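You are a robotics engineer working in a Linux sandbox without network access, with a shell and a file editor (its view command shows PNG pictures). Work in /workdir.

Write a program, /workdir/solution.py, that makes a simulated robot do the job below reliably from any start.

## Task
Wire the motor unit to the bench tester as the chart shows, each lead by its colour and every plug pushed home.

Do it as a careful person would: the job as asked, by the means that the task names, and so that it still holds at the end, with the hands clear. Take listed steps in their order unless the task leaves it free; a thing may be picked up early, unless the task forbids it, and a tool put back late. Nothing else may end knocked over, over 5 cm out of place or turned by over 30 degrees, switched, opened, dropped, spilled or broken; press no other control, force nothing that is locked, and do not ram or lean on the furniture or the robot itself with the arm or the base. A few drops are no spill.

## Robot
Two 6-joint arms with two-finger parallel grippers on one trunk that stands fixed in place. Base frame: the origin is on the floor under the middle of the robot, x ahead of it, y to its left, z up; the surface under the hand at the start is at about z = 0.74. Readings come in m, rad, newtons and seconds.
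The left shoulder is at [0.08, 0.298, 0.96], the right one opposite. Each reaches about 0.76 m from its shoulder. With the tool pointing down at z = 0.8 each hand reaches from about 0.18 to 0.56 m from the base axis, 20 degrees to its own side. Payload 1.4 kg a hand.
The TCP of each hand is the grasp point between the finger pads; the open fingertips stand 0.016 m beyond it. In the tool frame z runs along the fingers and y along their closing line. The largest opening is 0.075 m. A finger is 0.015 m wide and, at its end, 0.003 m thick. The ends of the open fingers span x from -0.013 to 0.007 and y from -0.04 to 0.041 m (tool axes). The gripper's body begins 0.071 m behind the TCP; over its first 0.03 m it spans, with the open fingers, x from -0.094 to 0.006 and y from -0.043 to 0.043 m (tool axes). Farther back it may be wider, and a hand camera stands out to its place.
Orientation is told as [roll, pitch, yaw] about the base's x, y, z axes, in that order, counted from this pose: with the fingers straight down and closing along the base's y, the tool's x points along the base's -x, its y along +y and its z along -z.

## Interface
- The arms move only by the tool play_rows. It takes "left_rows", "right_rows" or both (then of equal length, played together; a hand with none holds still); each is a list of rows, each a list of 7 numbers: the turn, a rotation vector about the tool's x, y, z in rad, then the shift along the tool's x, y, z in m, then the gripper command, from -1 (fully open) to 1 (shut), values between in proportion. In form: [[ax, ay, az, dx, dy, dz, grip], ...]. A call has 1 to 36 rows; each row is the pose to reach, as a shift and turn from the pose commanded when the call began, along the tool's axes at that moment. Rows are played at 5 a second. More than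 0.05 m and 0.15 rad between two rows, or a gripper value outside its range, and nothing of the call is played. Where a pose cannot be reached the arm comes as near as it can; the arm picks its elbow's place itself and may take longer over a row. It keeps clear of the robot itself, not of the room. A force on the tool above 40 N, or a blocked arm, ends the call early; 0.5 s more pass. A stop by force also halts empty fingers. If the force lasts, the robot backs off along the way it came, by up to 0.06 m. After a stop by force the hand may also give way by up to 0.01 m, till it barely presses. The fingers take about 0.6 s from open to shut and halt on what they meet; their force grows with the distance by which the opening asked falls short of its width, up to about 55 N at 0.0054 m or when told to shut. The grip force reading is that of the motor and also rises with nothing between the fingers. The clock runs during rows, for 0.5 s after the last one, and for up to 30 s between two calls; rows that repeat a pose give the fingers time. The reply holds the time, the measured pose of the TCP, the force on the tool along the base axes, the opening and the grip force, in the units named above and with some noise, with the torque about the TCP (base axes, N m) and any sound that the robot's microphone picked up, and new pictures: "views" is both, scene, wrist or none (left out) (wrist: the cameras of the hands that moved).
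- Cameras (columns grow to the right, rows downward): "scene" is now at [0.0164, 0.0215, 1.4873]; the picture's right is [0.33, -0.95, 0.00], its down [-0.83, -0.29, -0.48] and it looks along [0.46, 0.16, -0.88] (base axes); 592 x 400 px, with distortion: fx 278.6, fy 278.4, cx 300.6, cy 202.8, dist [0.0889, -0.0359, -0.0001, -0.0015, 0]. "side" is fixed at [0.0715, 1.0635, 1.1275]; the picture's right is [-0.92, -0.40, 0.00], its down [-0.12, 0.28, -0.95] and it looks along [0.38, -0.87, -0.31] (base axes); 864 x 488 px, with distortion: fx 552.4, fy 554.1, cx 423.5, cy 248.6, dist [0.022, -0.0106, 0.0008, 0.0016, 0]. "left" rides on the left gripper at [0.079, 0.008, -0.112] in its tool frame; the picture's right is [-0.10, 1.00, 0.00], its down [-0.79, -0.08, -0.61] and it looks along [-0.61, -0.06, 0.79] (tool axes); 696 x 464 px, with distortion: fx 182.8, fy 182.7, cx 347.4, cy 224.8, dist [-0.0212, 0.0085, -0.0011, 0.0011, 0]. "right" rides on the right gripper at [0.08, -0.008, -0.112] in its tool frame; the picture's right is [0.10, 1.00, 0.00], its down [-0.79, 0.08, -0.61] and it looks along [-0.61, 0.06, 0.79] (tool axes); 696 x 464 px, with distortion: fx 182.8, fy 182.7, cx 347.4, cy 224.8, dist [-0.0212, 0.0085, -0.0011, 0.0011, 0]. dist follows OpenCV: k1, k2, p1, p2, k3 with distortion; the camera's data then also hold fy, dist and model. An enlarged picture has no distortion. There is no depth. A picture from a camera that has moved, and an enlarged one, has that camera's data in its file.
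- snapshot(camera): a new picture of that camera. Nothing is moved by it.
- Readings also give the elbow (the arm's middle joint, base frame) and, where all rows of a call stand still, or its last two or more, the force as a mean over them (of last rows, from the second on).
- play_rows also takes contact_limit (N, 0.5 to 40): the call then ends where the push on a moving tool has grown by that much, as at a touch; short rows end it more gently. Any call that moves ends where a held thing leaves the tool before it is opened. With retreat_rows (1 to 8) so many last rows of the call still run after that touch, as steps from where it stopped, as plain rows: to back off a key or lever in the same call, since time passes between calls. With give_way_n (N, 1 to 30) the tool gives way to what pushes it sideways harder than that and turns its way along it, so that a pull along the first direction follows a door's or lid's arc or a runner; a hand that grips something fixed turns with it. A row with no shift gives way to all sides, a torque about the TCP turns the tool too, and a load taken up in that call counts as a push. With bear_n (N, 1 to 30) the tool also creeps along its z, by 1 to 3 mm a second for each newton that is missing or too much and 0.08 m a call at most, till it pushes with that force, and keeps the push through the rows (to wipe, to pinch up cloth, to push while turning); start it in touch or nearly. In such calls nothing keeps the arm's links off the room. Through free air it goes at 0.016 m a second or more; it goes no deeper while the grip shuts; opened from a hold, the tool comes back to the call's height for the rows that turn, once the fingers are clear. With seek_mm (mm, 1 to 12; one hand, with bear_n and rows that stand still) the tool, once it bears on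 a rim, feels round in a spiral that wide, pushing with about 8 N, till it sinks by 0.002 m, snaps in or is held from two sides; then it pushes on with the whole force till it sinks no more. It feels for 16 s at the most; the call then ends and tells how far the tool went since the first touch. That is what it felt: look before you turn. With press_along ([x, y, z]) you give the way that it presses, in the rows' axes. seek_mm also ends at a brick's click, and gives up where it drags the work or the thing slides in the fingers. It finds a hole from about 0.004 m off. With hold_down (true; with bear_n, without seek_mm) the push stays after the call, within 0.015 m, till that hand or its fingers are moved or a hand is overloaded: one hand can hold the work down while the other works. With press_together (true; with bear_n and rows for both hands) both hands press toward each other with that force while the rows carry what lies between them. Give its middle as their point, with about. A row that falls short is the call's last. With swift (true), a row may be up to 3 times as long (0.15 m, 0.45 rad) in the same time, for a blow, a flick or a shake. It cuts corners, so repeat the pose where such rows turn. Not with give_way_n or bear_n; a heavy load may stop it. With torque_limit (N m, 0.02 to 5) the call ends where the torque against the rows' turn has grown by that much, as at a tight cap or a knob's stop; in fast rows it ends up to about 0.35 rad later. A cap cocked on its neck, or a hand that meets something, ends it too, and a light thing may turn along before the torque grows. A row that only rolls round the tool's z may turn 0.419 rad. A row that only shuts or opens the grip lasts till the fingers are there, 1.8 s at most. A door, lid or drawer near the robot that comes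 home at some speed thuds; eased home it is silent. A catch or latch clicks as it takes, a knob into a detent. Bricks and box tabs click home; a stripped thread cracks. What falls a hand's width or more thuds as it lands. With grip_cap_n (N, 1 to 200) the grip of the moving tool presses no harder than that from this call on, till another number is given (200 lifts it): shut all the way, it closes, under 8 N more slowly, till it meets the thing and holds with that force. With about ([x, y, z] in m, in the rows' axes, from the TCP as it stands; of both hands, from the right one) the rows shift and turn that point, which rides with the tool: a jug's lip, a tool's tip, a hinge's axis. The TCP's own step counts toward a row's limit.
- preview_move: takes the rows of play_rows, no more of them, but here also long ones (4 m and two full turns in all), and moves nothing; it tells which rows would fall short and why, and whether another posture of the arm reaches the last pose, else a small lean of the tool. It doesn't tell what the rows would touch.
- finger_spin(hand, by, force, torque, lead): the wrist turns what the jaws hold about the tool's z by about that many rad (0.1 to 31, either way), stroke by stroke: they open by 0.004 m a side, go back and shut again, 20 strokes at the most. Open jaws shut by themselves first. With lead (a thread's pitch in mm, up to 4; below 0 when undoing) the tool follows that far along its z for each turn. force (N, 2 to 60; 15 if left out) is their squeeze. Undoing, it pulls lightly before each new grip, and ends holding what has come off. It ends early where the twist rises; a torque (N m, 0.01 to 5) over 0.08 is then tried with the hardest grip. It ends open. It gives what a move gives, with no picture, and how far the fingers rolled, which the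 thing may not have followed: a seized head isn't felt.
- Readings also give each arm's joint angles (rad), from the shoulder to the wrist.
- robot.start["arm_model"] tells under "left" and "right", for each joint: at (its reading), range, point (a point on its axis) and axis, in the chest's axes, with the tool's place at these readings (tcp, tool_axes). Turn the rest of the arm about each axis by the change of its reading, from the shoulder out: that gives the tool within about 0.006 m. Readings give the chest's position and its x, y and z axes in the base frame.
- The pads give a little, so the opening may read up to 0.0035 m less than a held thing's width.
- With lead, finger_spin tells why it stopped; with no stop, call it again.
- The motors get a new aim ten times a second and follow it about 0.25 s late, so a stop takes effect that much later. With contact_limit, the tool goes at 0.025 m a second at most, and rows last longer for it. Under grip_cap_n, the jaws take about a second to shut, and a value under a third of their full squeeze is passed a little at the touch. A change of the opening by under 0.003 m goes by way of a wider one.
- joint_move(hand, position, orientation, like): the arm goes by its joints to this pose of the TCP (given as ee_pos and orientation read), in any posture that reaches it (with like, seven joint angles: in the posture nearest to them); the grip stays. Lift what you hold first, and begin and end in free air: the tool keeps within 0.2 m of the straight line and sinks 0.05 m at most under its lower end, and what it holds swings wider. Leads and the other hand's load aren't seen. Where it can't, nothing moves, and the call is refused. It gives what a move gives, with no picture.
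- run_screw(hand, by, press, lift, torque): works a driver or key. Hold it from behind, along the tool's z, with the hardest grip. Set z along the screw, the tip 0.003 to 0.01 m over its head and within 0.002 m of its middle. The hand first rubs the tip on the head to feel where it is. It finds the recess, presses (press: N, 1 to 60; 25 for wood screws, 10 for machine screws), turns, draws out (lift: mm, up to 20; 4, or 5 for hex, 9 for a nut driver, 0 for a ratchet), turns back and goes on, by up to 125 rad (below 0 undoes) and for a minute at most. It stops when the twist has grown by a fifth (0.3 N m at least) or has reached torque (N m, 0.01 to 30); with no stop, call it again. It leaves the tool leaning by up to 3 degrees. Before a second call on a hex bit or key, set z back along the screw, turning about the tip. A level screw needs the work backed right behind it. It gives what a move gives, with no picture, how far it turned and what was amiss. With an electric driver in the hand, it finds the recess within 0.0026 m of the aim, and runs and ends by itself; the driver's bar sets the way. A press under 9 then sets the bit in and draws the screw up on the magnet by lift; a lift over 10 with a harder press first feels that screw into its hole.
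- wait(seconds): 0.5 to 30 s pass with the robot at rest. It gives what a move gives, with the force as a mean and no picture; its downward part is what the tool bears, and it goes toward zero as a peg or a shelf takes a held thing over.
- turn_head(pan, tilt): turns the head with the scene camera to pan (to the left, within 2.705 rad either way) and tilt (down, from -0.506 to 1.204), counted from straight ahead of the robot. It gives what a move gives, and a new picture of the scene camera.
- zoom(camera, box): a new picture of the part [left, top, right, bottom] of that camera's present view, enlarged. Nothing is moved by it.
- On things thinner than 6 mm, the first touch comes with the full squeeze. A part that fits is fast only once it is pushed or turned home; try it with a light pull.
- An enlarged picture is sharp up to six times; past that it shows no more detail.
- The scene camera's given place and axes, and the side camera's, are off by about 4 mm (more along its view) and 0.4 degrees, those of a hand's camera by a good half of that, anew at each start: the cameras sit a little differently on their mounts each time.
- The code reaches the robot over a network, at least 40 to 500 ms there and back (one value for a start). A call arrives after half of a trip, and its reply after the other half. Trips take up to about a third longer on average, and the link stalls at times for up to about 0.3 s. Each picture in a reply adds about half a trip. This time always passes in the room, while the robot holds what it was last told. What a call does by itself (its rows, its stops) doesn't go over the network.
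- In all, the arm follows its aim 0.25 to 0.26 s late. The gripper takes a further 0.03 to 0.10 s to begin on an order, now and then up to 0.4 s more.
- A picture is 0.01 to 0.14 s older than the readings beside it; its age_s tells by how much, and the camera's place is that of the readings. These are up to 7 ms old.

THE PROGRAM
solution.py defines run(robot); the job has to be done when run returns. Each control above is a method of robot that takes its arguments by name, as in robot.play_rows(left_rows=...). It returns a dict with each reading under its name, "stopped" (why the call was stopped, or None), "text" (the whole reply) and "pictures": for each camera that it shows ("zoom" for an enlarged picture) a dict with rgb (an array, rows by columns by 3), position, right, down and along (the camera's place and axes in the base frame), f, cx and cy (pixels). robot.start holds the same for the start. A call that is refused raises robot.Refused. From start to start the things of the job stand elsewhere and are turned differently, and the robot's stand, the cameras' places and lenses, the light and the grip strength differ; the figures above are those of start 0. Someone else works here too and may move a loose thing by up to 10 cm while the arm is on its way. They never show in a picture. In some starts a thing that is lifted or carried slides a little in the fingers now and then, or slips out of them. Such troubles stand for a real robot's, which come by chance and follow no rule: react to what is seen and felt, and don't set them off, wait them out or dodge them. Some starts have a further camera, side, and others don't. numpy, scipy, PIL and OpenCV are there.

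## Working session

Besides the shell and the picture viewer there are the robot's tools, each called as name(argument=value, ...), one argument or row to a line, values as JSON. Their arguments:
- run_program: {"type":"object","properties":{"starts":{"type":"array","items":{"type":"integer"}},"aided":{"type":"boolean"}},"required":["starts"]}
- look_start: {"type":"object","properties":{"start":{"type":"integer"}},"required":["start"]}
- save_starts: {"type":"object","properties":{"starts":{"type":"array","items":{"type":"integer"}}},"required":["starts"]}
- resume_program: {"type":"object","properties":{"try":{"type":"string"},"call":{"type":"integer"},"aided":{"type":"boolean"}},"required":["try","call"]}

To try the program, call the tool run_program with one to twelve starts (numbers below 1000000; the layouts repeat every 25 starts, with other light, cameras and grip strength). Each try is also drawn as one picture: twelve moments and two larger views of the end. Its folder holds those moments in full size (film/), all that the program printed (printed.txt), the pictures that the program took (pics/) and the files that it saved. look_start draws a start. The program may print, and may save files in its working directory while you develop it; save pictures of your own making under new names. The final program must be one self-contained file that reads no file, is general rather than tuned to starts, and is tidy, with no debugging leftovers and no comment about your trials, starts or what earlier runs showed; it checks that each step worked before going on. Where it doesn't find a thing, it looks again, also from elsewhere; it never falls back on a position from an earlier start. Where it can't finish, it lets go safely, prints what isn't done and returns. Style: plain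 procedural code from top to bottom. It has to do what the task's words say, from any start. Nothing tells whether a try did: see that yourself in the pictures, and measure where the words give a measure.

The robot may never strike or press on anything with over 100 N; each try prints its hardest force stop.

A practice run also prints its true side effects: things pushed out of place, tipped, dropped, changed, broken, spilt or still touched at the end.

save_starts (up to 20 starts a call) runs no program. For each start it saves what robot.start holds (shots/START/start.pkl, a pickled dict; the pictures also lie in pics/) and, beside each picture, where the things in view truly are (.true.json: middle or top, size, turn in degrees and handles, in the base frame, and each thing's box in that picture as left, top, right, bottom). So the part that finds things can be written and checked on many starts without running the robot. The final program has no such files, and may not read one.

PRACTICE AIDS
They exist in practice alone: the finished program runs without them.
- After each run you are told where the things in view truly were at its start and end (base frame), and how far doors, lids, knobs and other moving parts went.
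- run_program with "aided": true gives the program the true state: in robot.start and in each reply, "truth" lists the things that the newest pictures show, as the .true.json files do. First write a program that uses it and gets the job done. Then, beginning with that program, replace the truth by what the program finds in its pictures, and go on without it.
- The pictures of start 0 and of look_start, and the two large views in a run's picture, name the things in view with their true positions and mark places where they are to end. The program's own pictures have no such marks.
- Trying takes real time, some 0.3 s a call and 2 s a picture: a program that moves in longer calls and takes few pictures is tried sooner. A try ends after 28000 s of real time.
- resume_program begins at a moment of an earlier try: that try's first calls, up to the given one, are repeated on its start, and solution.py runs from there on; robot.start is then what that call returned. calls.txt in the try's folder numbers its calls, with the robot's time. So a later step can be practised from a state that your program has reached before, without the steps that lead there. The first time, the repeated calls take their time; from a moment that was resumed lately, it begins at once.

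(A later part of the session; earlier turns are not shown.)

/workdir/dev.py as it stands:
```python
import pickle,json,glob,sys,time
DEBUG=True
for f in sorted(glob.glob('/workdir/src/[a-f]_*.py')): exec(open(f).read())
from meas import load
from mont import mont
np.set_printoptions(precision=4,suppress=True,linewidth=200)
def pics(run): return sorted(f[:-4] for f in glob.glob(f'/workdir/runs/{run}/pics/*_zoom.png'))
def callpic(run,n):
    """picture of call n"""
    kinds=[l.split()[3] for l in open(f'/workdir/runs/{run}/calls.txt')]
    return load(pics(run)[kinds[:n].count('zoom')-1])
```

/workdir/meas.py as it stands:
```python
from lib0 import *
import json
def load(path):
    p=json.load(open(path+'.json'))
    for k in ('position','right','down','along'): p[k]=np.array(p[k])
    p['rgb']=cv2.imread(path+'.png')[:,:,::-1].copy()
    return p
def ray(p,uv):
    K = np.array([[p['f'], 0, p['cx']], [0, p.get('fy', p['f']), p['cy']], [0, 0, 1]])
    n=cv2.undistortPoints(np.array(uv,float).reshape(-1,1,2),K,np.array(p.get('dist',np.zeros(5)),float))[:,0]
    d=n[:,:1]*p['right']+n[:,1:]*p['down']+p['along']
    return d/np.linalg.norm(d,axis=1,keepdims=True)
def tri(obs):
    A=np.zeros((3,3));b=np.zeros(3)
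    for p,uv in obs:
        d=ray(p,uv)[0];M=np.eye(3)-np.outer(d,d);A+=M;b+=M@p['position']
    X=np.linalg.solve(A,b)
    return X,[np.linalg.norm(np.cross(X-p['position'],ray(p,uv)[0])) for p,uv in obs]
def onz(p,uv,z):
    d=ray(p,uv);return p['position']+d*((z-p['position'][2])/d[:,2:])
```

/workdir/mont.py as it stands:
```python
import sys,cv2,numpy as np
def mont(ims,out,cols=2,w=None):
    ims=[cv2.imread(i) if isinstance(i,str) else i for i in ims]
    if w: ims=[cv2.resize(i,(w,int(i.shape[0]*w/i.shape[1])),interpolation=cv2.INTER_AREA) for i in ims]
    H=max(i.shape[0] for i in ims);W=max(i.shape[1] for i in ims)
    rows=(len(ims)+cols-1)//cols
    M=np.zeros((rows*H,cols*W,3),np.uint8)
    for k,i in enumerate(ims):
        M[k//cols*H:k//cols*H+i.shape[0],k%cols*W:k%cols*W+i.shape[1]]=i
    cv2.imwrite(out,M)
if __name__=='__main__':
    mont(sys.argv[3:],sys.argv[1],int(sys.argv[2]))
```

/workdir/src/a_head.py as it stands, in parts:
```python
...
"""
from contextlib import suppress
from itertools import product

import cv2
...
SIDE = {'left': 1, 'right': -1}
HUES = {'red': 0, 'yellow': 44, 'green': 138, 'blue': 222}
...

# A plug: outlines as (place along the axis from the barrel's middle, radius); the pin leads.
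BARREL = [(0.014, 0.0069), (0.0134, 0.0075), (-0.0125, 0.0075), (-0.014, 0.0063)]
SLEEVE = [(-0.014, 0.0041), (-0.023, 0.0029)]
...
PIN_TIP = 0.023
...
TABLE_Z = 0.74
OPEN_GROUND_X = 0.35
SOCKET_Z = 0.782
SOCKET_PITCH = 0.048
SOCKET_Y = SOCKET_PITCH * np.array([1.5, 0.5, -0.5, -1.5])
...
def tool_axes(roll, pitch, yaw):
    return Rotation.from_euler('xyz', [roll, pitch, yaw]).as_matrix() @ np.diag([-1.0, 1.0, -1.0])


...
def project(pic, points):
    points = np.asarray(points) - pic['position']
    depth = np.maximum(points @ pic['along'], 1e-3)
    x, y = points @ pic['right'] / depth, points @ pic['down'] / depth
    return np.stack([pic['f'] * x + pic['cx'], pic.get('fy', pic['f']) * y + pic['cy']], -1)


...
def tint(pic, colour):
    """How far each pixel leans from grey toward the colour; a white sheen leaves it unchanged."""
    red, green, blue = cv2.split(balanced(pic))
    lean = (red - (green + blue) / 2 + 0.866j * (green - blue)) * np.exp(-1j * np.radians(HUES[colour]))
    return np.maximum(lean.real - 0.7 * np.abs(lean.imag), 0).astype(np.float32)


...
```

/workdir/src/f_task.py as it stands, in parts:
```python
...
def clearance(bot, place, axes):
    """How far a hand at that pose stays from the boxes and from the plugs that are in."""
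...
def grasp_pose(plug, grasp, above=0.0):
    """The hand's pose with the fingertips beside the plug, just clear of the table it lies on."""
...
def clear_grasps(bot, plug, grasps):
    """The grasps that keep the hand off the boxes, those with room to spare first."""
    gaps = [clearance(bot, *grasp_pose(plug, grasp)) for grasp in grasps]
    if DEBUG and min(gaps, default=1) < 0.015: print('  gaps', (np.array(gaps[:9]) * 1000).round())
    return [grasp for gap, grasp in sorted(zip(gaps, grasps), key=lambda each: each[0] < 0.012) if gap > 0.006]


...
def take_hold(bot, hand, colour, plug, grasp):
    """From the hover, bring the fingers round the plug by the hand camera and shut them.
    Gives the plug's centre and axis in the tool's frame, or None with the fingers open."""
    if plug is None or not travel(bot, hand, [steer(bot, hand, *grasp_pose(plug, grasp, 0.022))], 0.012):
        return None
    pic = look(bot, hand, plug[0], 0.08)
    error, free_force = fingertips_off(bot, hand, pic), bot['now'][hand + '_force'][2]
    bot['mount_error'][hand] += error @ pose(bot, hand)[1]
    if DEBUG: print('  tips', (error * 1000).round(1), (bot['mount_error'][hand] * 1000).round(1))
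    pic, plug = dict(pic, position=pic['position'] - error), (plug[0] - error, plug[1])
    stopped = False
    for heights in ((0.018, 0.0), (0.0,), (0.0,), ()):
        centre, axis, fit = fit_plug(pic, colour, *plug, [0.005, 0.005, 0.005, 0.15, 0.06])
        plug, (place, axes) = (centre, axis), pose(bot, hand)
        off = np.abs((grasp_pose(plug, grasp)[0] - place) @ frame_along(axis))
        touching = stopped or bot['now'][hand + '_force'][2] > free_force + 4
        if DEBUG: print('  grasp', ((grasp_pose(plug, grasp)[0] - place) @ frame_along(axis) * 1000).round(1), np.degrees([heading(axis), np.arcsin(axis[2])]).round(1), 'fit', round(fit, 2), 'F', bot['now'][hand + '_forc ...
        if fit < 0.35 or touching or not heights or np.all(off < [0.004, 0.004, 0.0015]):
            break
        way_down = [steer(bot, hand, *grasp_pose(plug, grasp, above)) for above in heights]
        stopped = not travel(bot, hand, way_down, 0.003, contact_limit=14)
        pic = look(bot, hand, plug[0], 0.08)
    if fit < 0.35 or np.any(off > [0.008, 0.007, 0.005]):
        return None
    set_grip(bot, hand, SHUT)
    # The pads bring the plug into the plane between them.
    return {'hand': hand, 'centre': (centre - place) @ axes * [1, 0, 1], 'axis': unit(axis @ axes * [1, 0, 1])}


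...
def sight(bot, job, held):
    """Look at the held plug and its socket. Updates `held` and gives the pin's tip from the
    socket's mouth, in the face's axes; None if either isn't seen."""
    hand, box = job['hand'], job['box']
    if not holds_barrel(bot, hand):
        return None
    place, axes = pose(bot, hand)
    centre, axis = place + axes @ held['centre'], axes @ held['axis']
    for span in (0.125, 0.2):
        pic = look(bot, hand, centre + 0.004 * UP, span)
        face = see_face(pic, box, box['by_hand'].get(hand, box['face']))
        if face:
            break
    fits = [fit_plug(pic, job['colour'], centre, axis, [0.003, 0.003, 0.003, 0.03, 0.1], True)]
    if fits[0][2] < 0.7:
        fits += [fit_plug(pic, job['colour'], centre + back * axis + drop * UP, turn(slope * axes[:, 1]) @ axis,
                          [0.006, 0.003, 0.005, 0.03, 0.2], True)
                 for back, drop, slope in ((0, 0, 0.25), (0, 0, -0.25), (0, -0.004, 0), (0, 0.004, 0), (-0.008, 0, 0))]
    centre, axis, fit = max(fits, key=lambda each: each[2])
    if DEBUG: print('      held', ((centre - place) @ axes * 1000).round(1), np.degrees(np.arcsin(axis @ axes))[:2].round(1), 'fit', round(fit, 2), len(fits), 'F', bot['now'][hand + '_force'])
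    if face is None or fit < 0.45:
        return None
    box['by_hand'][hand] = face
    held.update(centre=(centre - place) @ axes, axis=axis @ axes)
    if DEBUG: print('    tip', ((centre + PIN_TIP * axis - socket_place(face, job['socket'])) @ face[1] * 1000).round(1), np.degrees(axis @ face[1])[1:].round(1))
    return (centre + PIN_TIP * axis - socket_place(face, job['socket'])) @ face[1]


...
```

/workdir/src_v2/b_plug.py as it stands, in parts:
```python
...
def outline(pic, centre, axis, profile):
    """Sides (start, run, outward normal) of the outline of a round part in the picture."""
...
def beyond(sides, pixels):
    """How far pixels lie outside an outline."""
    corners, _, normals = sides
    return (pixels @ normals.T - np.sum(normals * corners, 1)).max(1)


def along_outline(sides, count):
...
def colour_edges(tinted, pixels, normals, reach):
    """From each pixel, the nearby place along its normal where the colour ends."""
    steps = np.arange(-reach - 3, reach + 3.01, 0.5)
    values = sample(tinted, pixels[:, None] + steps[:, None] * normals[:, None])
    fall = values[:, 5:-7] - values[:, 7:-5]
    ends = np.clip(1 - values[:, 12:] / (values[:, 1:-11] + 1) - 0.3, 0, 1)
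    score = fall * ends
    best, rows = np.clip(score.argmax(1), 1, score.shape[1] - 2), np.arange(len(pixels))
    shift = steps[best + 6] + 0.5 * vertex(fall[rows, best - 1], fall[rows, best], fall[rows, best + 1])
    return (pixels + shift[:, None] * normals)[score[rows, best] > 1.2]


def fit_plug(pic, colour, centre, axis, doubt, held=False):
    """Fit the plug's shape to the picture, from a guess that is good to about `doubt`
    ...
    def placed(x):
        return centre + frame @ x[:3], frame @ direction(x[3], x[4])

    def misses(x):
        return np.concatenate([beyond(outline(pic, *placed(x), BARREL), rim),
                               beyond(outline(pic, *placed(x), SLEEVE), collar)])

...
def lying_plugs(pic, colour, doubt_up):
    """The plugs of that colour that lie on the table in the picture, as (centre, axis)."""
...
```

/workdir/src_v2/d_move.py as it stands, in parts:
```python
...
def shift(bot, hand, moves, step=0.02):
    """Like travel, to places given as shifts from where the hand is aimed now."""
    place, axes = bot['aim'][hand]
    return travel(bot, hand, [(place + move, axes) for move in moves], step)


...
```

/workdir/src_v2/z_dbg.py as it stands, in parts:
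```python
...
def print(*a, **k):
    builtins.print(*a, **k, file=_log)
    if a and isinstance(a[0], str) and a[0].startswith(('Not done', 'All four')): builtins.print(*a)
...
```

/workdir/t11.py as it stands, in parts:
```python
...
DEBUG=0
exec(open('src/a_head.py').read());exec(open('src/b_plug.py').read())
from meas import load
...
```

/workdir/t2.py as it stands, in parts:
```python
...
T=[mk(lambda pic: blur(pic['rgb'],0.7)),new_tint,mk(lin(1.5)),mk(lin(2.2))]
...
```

```bash
cd /workdir && sed -n '/134 s motor unit green/,/tester green try . carry/p' runs/017_start105/log.txt | cut -c1-170; echo ......; sed -n '/found tester yellow/,$p' runs/017_start105/log.txt | cut -c1-220 | head -60
```

```text
=== 134 s motor unit green try 1 carry
  #82       face 59 of 70 206
      held [ 1.8 -0.7 10.9] [-46.7   0.2] fit 0.7 6 F [-4.1, 0.1, 1.5]
    tip [-22.8   2.8  -4. ] [1.7 0.9]
  #84       face 63 of 71 206
      held [ 2.2 -1.  10.2] [-46.4   0.2] fit 0.7 6 F [-3.9, 1.3, 1.2]
    tip [-10.9  -0.9   3.3] [-0.3  0.7]
    room 0.00392565451543859
  #86       face 57 of 65 206
      held [ 2.5 -0.7 10.3] [-46.6   0.3] fit 0.71 6 F [-3.1, 1.1, 1.6]
    tip [-1.7 -0.3  0.9] [-0.1  0.2]
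    room 0.0035455099803444854
  #88       face 54 of 62 206
      held [ 3.1 -0.7  9.6] [-46.5   0.6] fit 0.6 6 F [-4.2, -1.4, 1.5]
    tip [ 5.1  0.4 -0.2] [ 0.3 -0.6]
  #90       face 50 of 58 206
      held [ 3.4 -0.4  7.4] [-50.3   1.1] fit 0.51 6 F [-11.0, 0.0, -2.6]
    tip [6.5 0.9 2.9] [0.8 3.2]
    MISS  [-11.0, 0.0, -2.6]
  #93       face 64 of 73 206
      held [ 3.4 -0.8  9.3] [-46.3   0.1] fit 0.59 6 F [3.5, 0.1, -1.7]
    tip [-12.9   1.9  -2.1] [-0.5 -0.5]
    room 0.0025825757340873895
  #95       face 63 of 71 206
      held [ 2.5 -0.9  9.8] [-46.3   0. ] fit 0.77 1 F [-3.6, 1.5, 2.4]
    tip [-3.3 -1.1  2.6] [0.1 0.3]
    room 0.003597726488389525
  #97       face 59 of 67 206
      held [ 2.7 -0.8  9.5] [-46.3   0.3] fit 0.73 1 F [-3.3, 1.1, -0.2]
    tip [-3.3 -0.8  1. ] [ 0.4 -0.1]
    room 0.003116172238115565
  #99       face 54 of 63 206
      held [ 2.8 -0.8  9.7] [-47.1   0.7] fit 0.56 6 F [-12.3, 1.4, 2.3]
    tip [5.4 0.6 0.2] [ 0.8 -0.5]
  ! 100 play_rows heard: snap
    home heard: snap [-20.2, 2.5, -1.0]
=== 191 s tester green try 1 carry
......
  #195 found tester yellow [ 0.5314 -0.3494  0.7474] -61.0 clutter 0.0
=== 367 s tester yellow try 1  right
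  gaps [0. 0. 0. 0. 0. 0. 0. 0. 0.]
=== 367 s tester yellow try 1 None right
  gaps [0. 0. 1. 1. 0. 0. 0. 0. 0.]
  ! 196 preview_move right hand would fall short: row 1, 2, 3, 4, 5, 6, 7, 8, 9, 10, 11, 12, 13 (row 1: joint 6 at its end (1 is at the shoulder); short by 0.262 m and 1.501 rad; another posture of the arm reaches the la
  grasp is right [-0.4  0.   0. ]
  #199   hover [3.  3.2 0.9]
  #202   tips [ 0.1  0.6 -0.9] [ 1.6 -0.5  0.4]
  grasp [ 14.6  -5.1 -57.6] [-59.9   1.7] fit 0.56 F [-4.3, -4.9, 32.0]
  ! 203 play_rows stopped in row 5 (right hand): the force on the tool passed its limit at 42 N (the readings are from after the stop); the commanded pose is now the measured one
  #204   grasp [ 18.3  -1.3 -48.7] [-60.1   2.3] fit 0.84 F [0.0, 0.0, 3.0]
  width 0.0292 0.0 [0.0, 0.0, 3.0]
  #208 found tester yellow [ 0.5314 -0.3495  0.7474] -61.0 clutter 0.0
=== 386 s tester yellow try 2  right
=== 386 s tester yellow try 2 None right
  gaps [0. 0. 1. 1. 0. 0. 0. 0. 0.]
  ! 209 preview_move right hand would fall short: row 1, 2, 3, 4, 5, 6, 7, 8, 9, 10, 11, 12, 13 (row 1: joint 6 at its end (1 is at the shoulder); short by 0.265 m and 1.518 rad; another posture of the arm reaches the la
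  ! 210 preview_move right hand would fall short: row 1, 2, 3, 4, 5, 6, 7, 8, 9, 10, 11, 12, 13 (row 1: joint 6 at its end (1 is at the shoulder); short by 0.247 m and 1.204 rad; no clear posture reaches the last pose fr
  grasp is right [ 0.4   0.75 -0.03]
  #213   hover [2.1 8.  6.8]
  #216   tips [0.1 0.6 1.2] [ 1.   0.1 -0.7]
  grasp [  2.5  -1.4 -22. ] [-59.7   0.6] fit 0.76 F [-0.1, 1.2, 2.1]
  #218   grasp [-0.2  0.3 -1.4] [-61.    1.3] fit 0.42 F [-7.6, 0.4, 8.1]
  width 0.0019 57.0 [-1.9, -0.8, 5.4]
  lay at [ 0.4641 -0.4265  0.7475] -40.0 1.0
  #226 found tester yellow [ 0.4728 -0.4135  0.7474] -44.0 clutter 0.0
=== 414 s tester yellow try 3  right
  grasp is right [0.   0.75 0.  ]
  #229   hover [1.6 1.  7.4]
  #232   tips [0. 0. 0.] [ 1.   0.1 -0.7]
  grasp [ -1.8  -2.3 -20.8] [-41.5   2.6] fit 0.88 F [0.2, 0.4, 2.3]
  ! 233 play_rows stopped in row 10 (right hand): the force on the tool changed by as much as was asked; the commanded pose now lies on the row's line, as far along as the tool got
  #234   grasp [-0.7 -0.6 -0.5] [-41.6   2.7] fit 0.85 F [-2.6, 1.0, 5.2]
  width 0.0126 56.9 [-1.0, -0.2, 2.0]
=== 428 s tester yellow try 3 carry
  #237       face 35 of 40 178
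      held [ 0.5  0.5 13.3] [-47.8   0.5] fit 0.84 1 F [-5.2, -1.9, 2.0]
    tip [-19.8  -0.5  -1.7] [0.8 0.4]
  #239       face 41 of 45 178
      held [ 0.1  0.3 13. ] [-47.8   0.6] fit 0.84 1 F [-4.1, -0.5, 0.2]
    tip [0.3 2.4 3.7] [0.6 0.5]
  #241       face 37 of 42 178
      held [ 0.1  0.4 13.2] [-47.8   0.5] fit 0.85 1 F [-5.3, -1.1, 1.4]
    tip [-3.   1.2 -0.6] [0.4 0.2]
  #243       face 45 of 48 178
      held [ 0.5  0.2 13. ] [-47.8   0.4] fit 0.86 1 F [-10.5, -1.1, 2.5]
    tip [ 7.   0.5 -0.7] [-0.2 -0.4]
  #245       face 46 of 49 178
      held [ 0.2  0.7 13.4] [-47.8   0.5] fit 0.84 1 F [-18.3, -1.3, -3.8]
    tip [10.3  0.5 -0.6] [-0.2  0.1]
    push [15.2 -0.1 -2.7]
  ! 246 play_rows heard: snap
    home heard: snap [-14.3, -0.1, -4.6]
  #251 check motor unit green home [ 0.5  0.3 -0. ] 0.88
check motor unit yellow home [ 0.5  0.4 -0. ] 0.89
check motor unit blue home [ 0.5  0.2 -0. ] 0.88
check motor unit red home [-0.2 -0.3 -0. ] 0.91
  #252 check tester blue home [-0.1 -0.3 -0. ] 0.88
check tester green home [ 0.4 -0.2 -0. ] 0.84
```

```bash
cd /workdir && cat > t1.py <<'EOF'
exec(open('dev.py').read())
run='017_start105'
mont([callpic(run,n)['rgb'][:,:,::-1] for n in (195,199,202,204)],'tmp/m.png',2,600)
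for n in (199,202,204): p=callpic(run,n); print(p['position'],p['along'])
EOF
python3 t1.py; ls runs/017_start105/film; sed -n 195,208p runs/017_start105/calls.txt
```

```text
[ 0.5143 -0.2571  0.9459] [ 0.1193 -0.586  -0.8014]
[ 0.5089 -0.2601  0.921 ] [ 0.1295 -0.5447 -0.8286]
[ 0.5053 -0.2608  0.9244] [ 0.138  -0.5213 -0.8422]
00_0s.png
01_19s.png
02_39s.png
03_67s.png
04_99s.png
05_120s.png
06_160s.png
07_195s.png
08_253s.png
09_322s.png
10_378s.png
11_462s.png
195 367.0 s zoom
196 367.9 s preview_move
197 368.3 s preview_move
198 372.8 s play_rows
199 373.2 s zoom
200 373.8 s preview_move
201 375.9 s play_rows
202 376.2 s zoom
203 378.2 s play_rows
204 378.5 s zoom
205 380.2 s play_rows
206 382.1 s play_rows
207 386.3 s play_rows
208 386.6 s zoom
```

View /workdir/tmp/m.png

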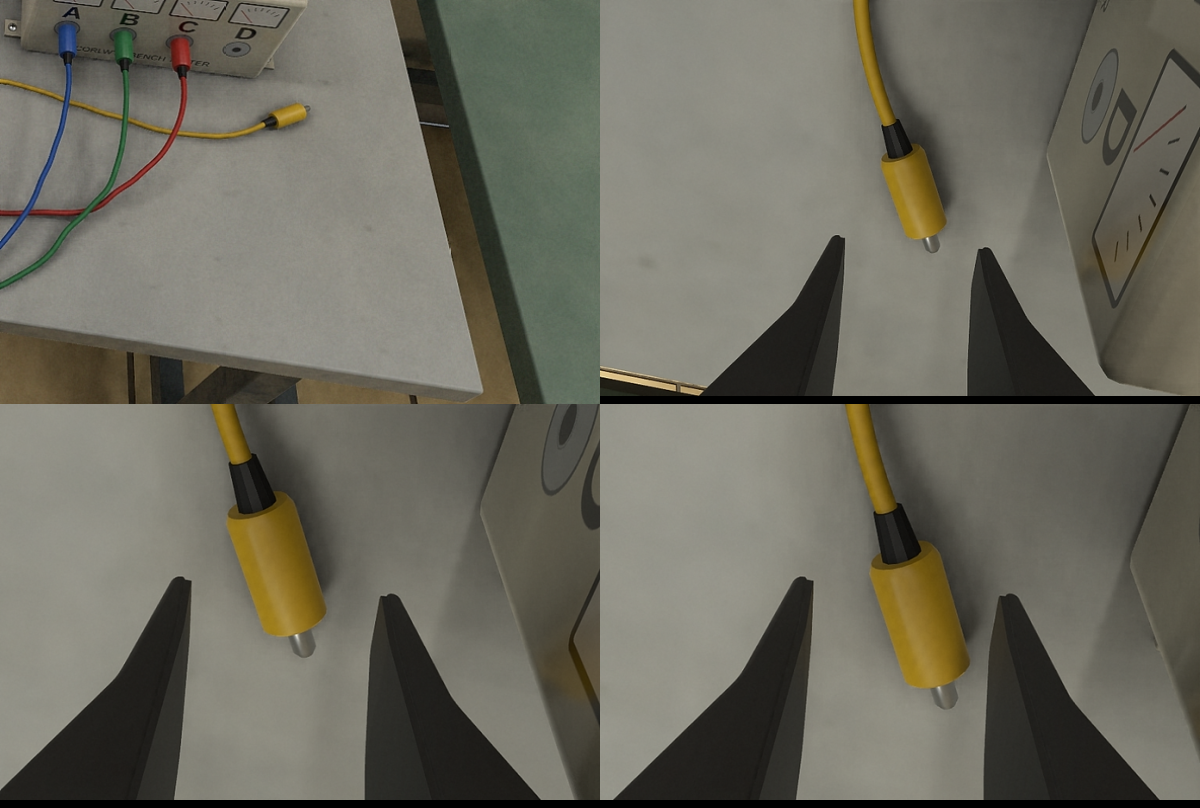

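```bash
cd /workdir && python3 -c "
import cv2
im=cv2.imread('runs/017_start105/film/10_378s.png');print(im.shape)
h,w=im.shape[:2]
cv2.imwrite('tmp/m.png',cv2.resize(im,None,fx=2.2,fy=2.2,interpolation=cv2.INTER_CUBIC))"; cat runs/017_start105/printed.txt | head; grep -n "yellow" -A8 runs/016_start105/log.txt | tail -30 | cut -c1-250
```

```text
(400, 640, 3)
All four leads are wired as the chart shows.
102:  #107 found motor unit yellow [0.5362 0.3857 0.7474] 61.0 clutter 0.0
103-  gaps [ 5.  2.  8.  0. 12.  0. 10.  0. 10.]
104:=== 201 s motor unit yellow try 1  left [-0.28  0.75  0.  ]
105-  #110   hover [array([-3.3, 11.6,  3.5])]
106-  #112   tips [ 0.  -0.2 -0.4] [-1.9  1.1  2.7]
107-  grasp [  3.4   3.6 -19.8] [61.7  1.9] fit 0.85 F [-0.3, 0.8, 2.1]
108-  #114   grasp [-0.2 -0.1  0.2] [61.5  1.7] fit 0.76 F [-7.6, -1.7, 7.1]
109-  width 0.0126 57.2 [-2.8, -1.6, 5.3]
110:=== 215 s motor unit yellow try 1 carry
111-  #117       face 75 of 86 206
112-      held [-0.4 -0.6 13.1] [-46.9   0.4] fit 0.84 1 F [-3.2, -0.5, 1.8]
113-    tip [-21.8   1.1   1.4] [1.3 1. ]
114-  #119       face 73 of 85 206
115-      held [-0.4 -0.5 12.9] [-46.9   0.4] fit 0.85 1 F [-4.1, -0.2, 1.5]
116-    tip [-10.3  -0.7   2.1] [0.1 0.8]
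117-  #121       face 70 of 81 206
118-      held [-0.5 -0.7 12.9] [-46.9   0.2] fit 0.86 1 F [-4.6, 0.6, 0.3]
--
182:  #179 found tester yellow [ 0.5315 -0.3484  0.7474] -59.0 clutter 0.0
183-  gaps [0. 0. 0. 0. 0. 0. 0. 0. 0.]
184-  gaps [0. 0. 0. 1. 0. 0. 0. 0. 0.]
185-  ! 180 preview_move right hand would fall short: row 1, 2, 3 (row 1: joint 6 at its end (1 is at the shoulder); short by 0.261 m and 1.466 rad; another posture of the arm reaches the last pose)
186:=== 344 s tester yellow try 1 None right [-0.4  0.   0. ]
187-  ! 182 play_rows right hand out of reach, approached as far as the arm can: row 14 (row 14: joint 4 at its end (1 is at the shoulder); short by 0.007 m and 0.0 rad)
188-  #183   hover [array([10.3,  5.6,  3.7])]
189-  #185   tips [0. 0. 0.] [ 1.1 -0.5  0. ]
190-  grasp [ 22.7  16.5 -25. ] [-58.6  -0.3] fit 0.0 F [-4.9, -0.1, 2.4]
191-  width 0.0303 0.1 [-4.9, -0.1, 2.4]
192-  ! 188 play_rows right hand out of reach, approached as far as the arm can: row 4 (row 4: joint 4 at its end (1 is at the shoulder); short by 0.028 m and 0.0 rad)
193:  #189 found tester yellow [ 0.5315 -0.3485  0.7474] -59.0 clutter 0.0
```

View /workdir/tmp/m.png

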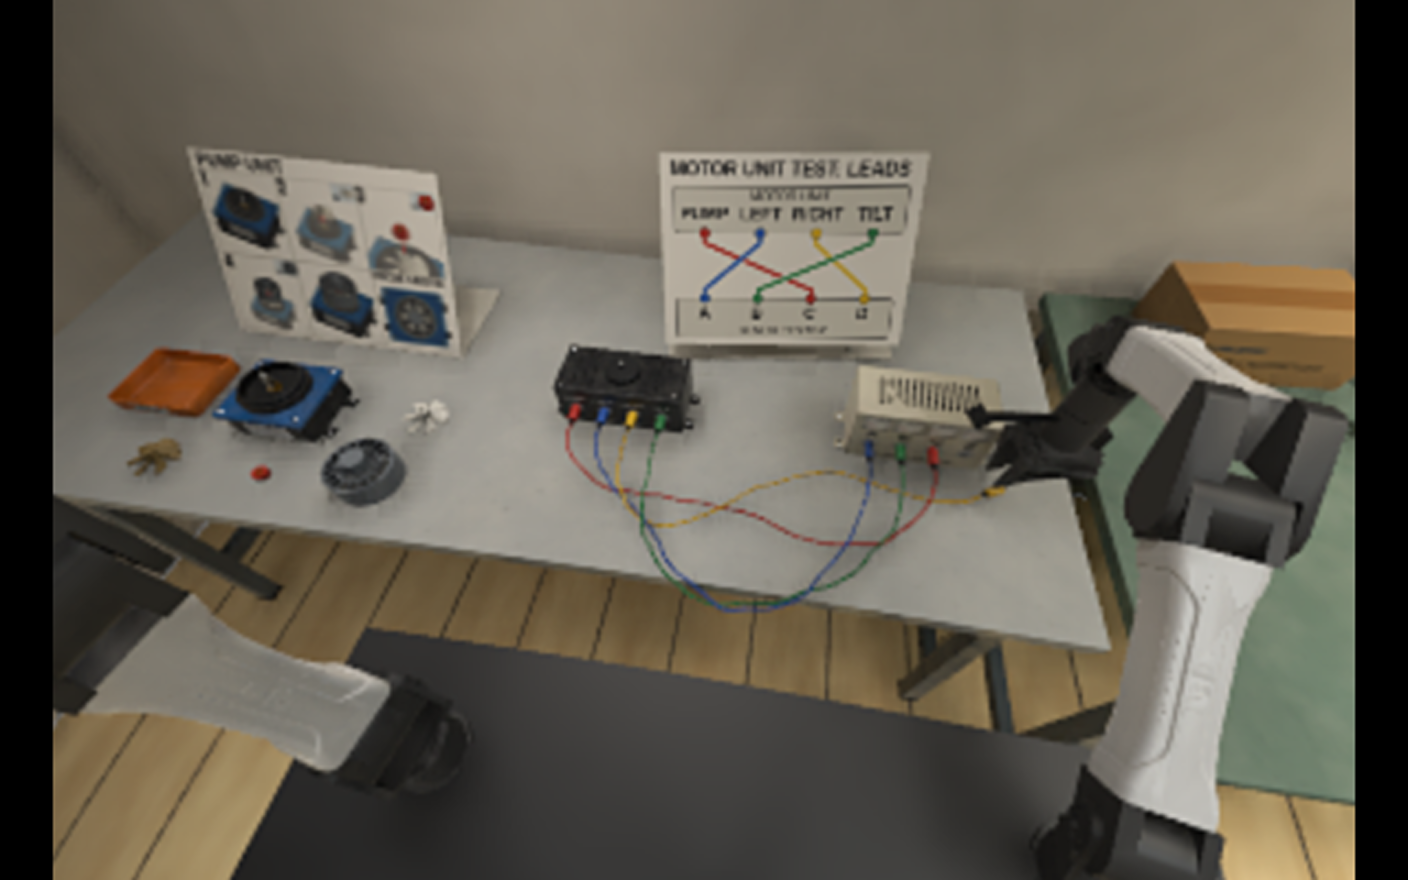

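```bash
cd /workdir && cp src_v2/a_head.py src/a_head.py && python3 - <<'EOF'
def sub(path, old, new):
    s=open(path).read()
    assert s.count(old)==1, (path, old, s.count(old))
    open(path,'w').write(s.replace(old,new))
D='src/d_move.py'; F='src/f_task.py'; A='src/a_head.py'; B='src/b_plug.py'
sub(A,'from itertools import product\n','from contextlib import suppress\nfrom itertools import product\n')
sub(A,'''SOCKET_Z = 0.782
''','''OPEN_GROUND_X = 0.35
SOCKET_Z = 0.782
''')
sub(A,'''
# A plug:''','''# A thing's colour fades out this many pixels short of its true edge.
EDGE_INSET = 0.5

# A plug:''')
sub(B,"return (pixels + shift[:, None] * normals)","return (pixels + (shift[:, None] + EDGE_INSET) * normals)")
sub(F,"gaps = [clearance(bot, *grasp_pose(plug, grasp)) for grasp in grasps]","gaps = [min(clearance(bot, *grasp_pose(plug, grasp, above)) for above in (0.0, 0.03, 0.06)) for grasp in grasps]")
sub(F,"grasp_pose(plug, grasp, 0.022))], 0.012):","grasp_pose(plug, grasp, 0.022))], 0.005, contact_limit=18):")
EOF
cat > t4.py <<'EOF'
exec(open('dev.py').read())
import re,os
from multiprocessing import Pool
DEBUG=0
def mount_of(hand):
    s=pickle.load(open('shots/0/start.pkl','rb')); v=s['pictures'][hand]
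    place,axes=np.array(s[hand+'_ee_pos']),tool_axes(*s[hand+'_orientation'])
    return np.array([v['position']-place,v['right'],v['down'],v['along']])@axes
M={h:mount_of(h) for h in SIDE}
def work(run):
    global EDGE_INSET
    t=open(f'runs/{run}/log.txt').read(); out=[]
    for part in t.split('=== ')[1:]:
        m0=re.match(r'\d+ s (motor unit|tester) (\w+)',part); col=m0[2]; hand='left' if m0[1][0]=='m' else 'right'
        ms=list(re.finditer(r'#(\d+) +face.*\n +held \[(.*?)\] \[(.*?)\] fit (\S+)',part))
        for m in ms[1::2]:
            pic=callpic(run,int(m[1]))
            # zoom axes may differ from the camera's: use a level axis guess and triangulate by colour blob
            axes=np.array([pic['right'],pic['down'],pic['along']]).T@M[hand][1:]
            place=pic['position']-axes@M[hand][0]
            c=place+axes@np.array(m[2].split(),float)/1000
            ang=np.radians(np.array(m[3].split(),float)); a=np.sin(ang); a=axes@np.append(a,np.sqrt(1-a@a))
            r=[]
            for EDGE_INSET in (0,0.5):
                c2,a2,f=fit_plug(pic,col,c,a,[0.005,0.005,0.005,0.05,0.1],True)
                c2,a2,f=fit_plug(pic,col,c2,a2,[0.003,0.003,0.003,0.03,0.1],True); r.append((c2+PIN_TIP*a2,f))
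            out.append((col,float(m[4]),r[0][1],r[1][1],*((r[1][0]-r[0][0])*1000)))
    return out
runs=[os.path.basename(r) for r in sorted(glob.glob('runs/017*'))]
with Pool(os.cpu_count()) as p: res=sum(p.map(work,runs),[])
for c in HUES:
    a=np.array([r[1:] for r in res if r[0]==c])
    print(c,len(a),'log/0/.5',[np.percentile(a[:,i],[0,10,50]).round(2) for i in range(3)],'shift',np.median(a[:,3:],0).round(2))
pic=callpic('017_start108',268); DEBUG=2; lying_plugs(pic,'green',0.001)
EOF
time python3 t4.py
```

```text
red 27 log/0/.5 [array([0.7 , 0.79, 0.84]), array([0.69, 0.79, 0.84]), array([0.64, 0.77, 0.82])] shift [-0.39  0.03  0.24]
yellow 23 log/0/.5 [array([0.63, 0.72, 0.84]), array([0.63, 0.75, 0.84]), array([0.63, 0.74, 0.84])] shift [-0.39  0.    0.24]
green 25 log/0/.5 [array([0.59, 0.7 , 0.79]), array([0.55, 0.66, 0.79]), array([0.61, 0.64, 0.76])] shift [-0.45 -0.02  0.26]
blue 27 log/0/.5 [array([0.7 , 0.78, 0.83]), array([0.71, 0.77, 0.83]), array([0.69, 0.74, 0.81])] shift [-0.4   0.03  0.25]
   cand green 0.7 [0.3262 0.5326 0.7473] 53.0 fit 0.74 score 1.9949416
real	0m19.955s
user	0m34.116s
sys	0m1.818s
```

```bash
cd /workdir && python3 - <<'EOF'
def sub(path, old, new):
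    s=open(path).read()
    assert s.count(old)==1, (path, old, s.count(old))
    open(path,'w').write(s.replace(old,new))
D='src/d_move.py'; F='src/f_task.py'; A='src/a_head.py'; B='src/b_plug.py'
sub(A,"# A thing's colour fades out this many pixels short of its true edge.","# Against the pale bench, a plug's colour fades out this many pixels short of its edge.")
sub(B,"return (pixels + (shift[:, None] + EDGE_INSET) * normals)","return (pixels + shift[:, None] * normals)")
sub(B,"beyond(outline(pic, *placed(x), BARREL), rim),","beyond(outline(pic, *placed(x), BARREL), rim) + (0 if held else EDGE_INSET),")
EOF
cat > t5.py <<'EOF'
exec(open('t4.py').read().split('def work')[0])
def show(run,n,hand,col,cen,ang):
    pic=callpic(run,n)
    axes=np.array([pic['right'],pic['down'],pic['along']]).T@M[hand][1:]
    place=pic['position']-axes@M[hand][0]
    c=place+axes@np.array(cen)/1000
    a=np.sin(np.radians(ang)); a=axes@np.append(a,np.sqrt(1-a@a))
    c,a,f=fit_plug(pic,col,c,a,[0.003,0.003,0.003,0.03,0.1],True); print(f)
    u,v=project(pic,c).astype(int); H=85; Z=4; T=tint(pic,col); ims=[]
    for im in (np.clip(pic['rgb'][:,:,::-1]*2.0,0,255).astype(np.uint8), np.dstack([np.clip(T*255/T[v-H:v+H,u-H:u+H].max(),0,255).astype(np.uint8)]*3)):
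        im=cv2.resize(im[v-H:v+H,u-H:u+H],None,fx=Z,fy=Z,interpolation=cv2.INTER_CUBIC).copy()
        to=lambda p:((p-[u-H,v-H]+0.5)*Z-0.5).round().astype(np.int32)
        o=outline(pic,c,a,BARREL); cv2.polylines(im,[to(o[0])],True,(255,0,255),1)
        px,n=along_outline(o,120)
        for p in to(colour_edges(T,px,n,3)): cv2.circle(im,tuple(map(int,p)),2,(0,0,255),-1)
        ims.append(im)
    return ims
mont(show('017_start105',88,'left','green',[3.1,-0.7,9.6],[-46.5,0.6])+show('017_start105',90,'left','green',[3.4,-0.4,7.4],[-50.3,1.1]),'tmp/m.png',2,600)
EOF
python3 t5.py
```

```text
0.547945205479452
0.373134328358209
```

View /workdir/tmp/m.png

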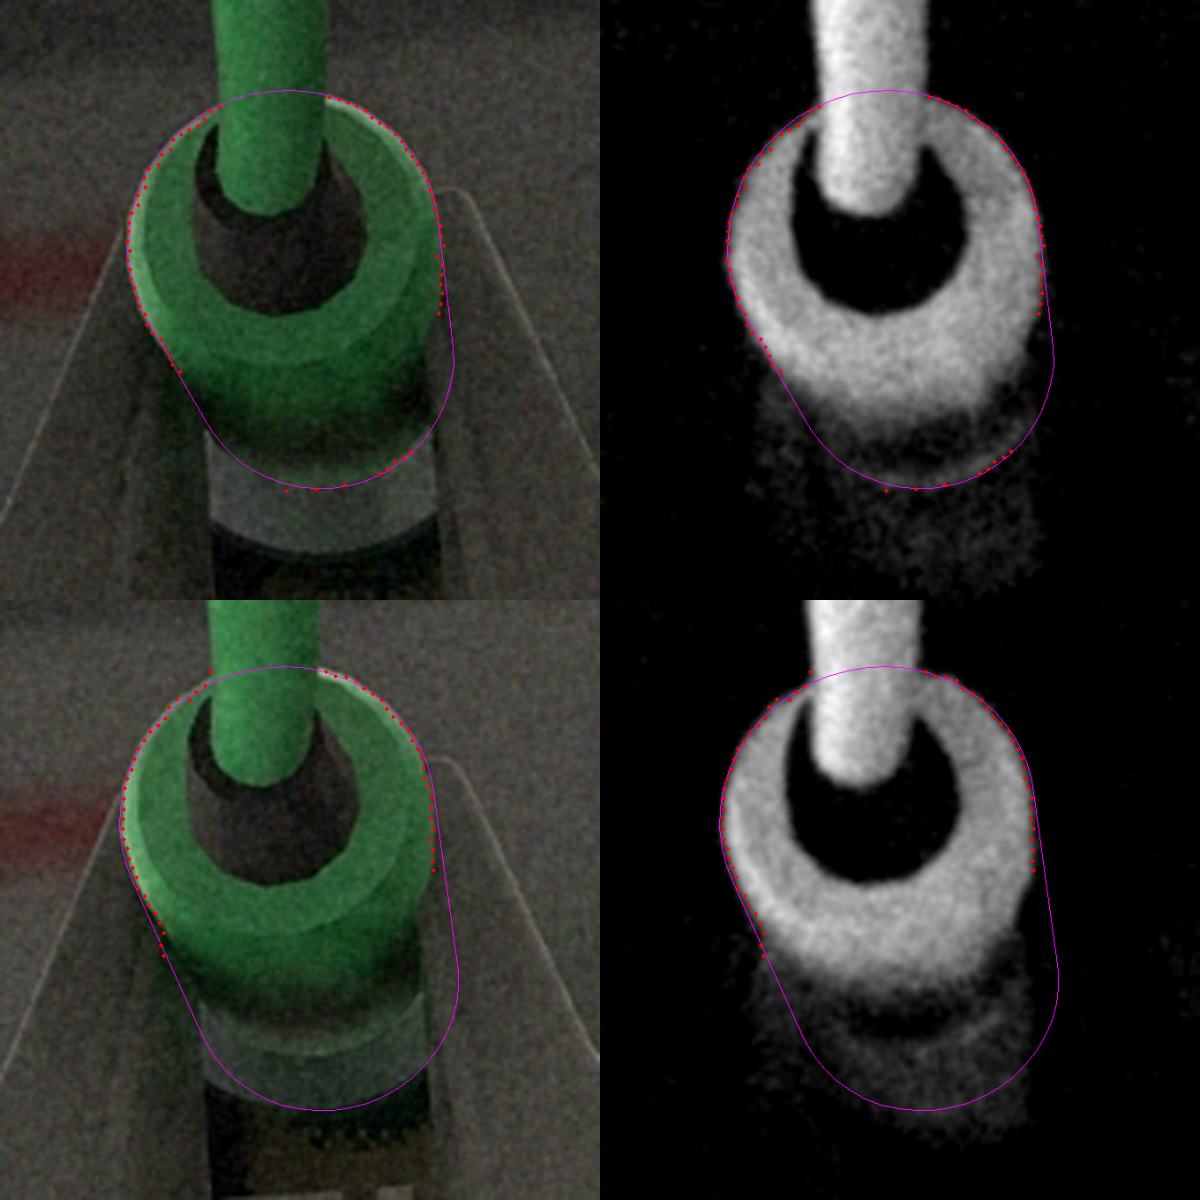

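```bash
cd /workdir && python3 - <<'EOF'
def sub(path, old, new):
    s=open(path).read()
    assert s.count(old)==1, (path, old, s.count(old))
    open(path,'w').write(s.replace(old,new))
D='src/d_move.py'; F='src/f_task.py'; A='src/a_head.py'; B='src/b_plug.py'
sub(F,'''    if fits[0][2] < 0.7:
''','''    if fits[0][2] < 0.65:
        # It may have slid in the fingers.
''')
sub(F,"max(fits, key=lambda each: each[2])","max(fits, key=lambda each: each[2] + 0.12 * (each is fits[0]))")
sub(F,"if face is None or fit < 0.45:","if face is None or fit < 0.36:")
EOF
./build.sh
```

```text
1147 solution.py
```

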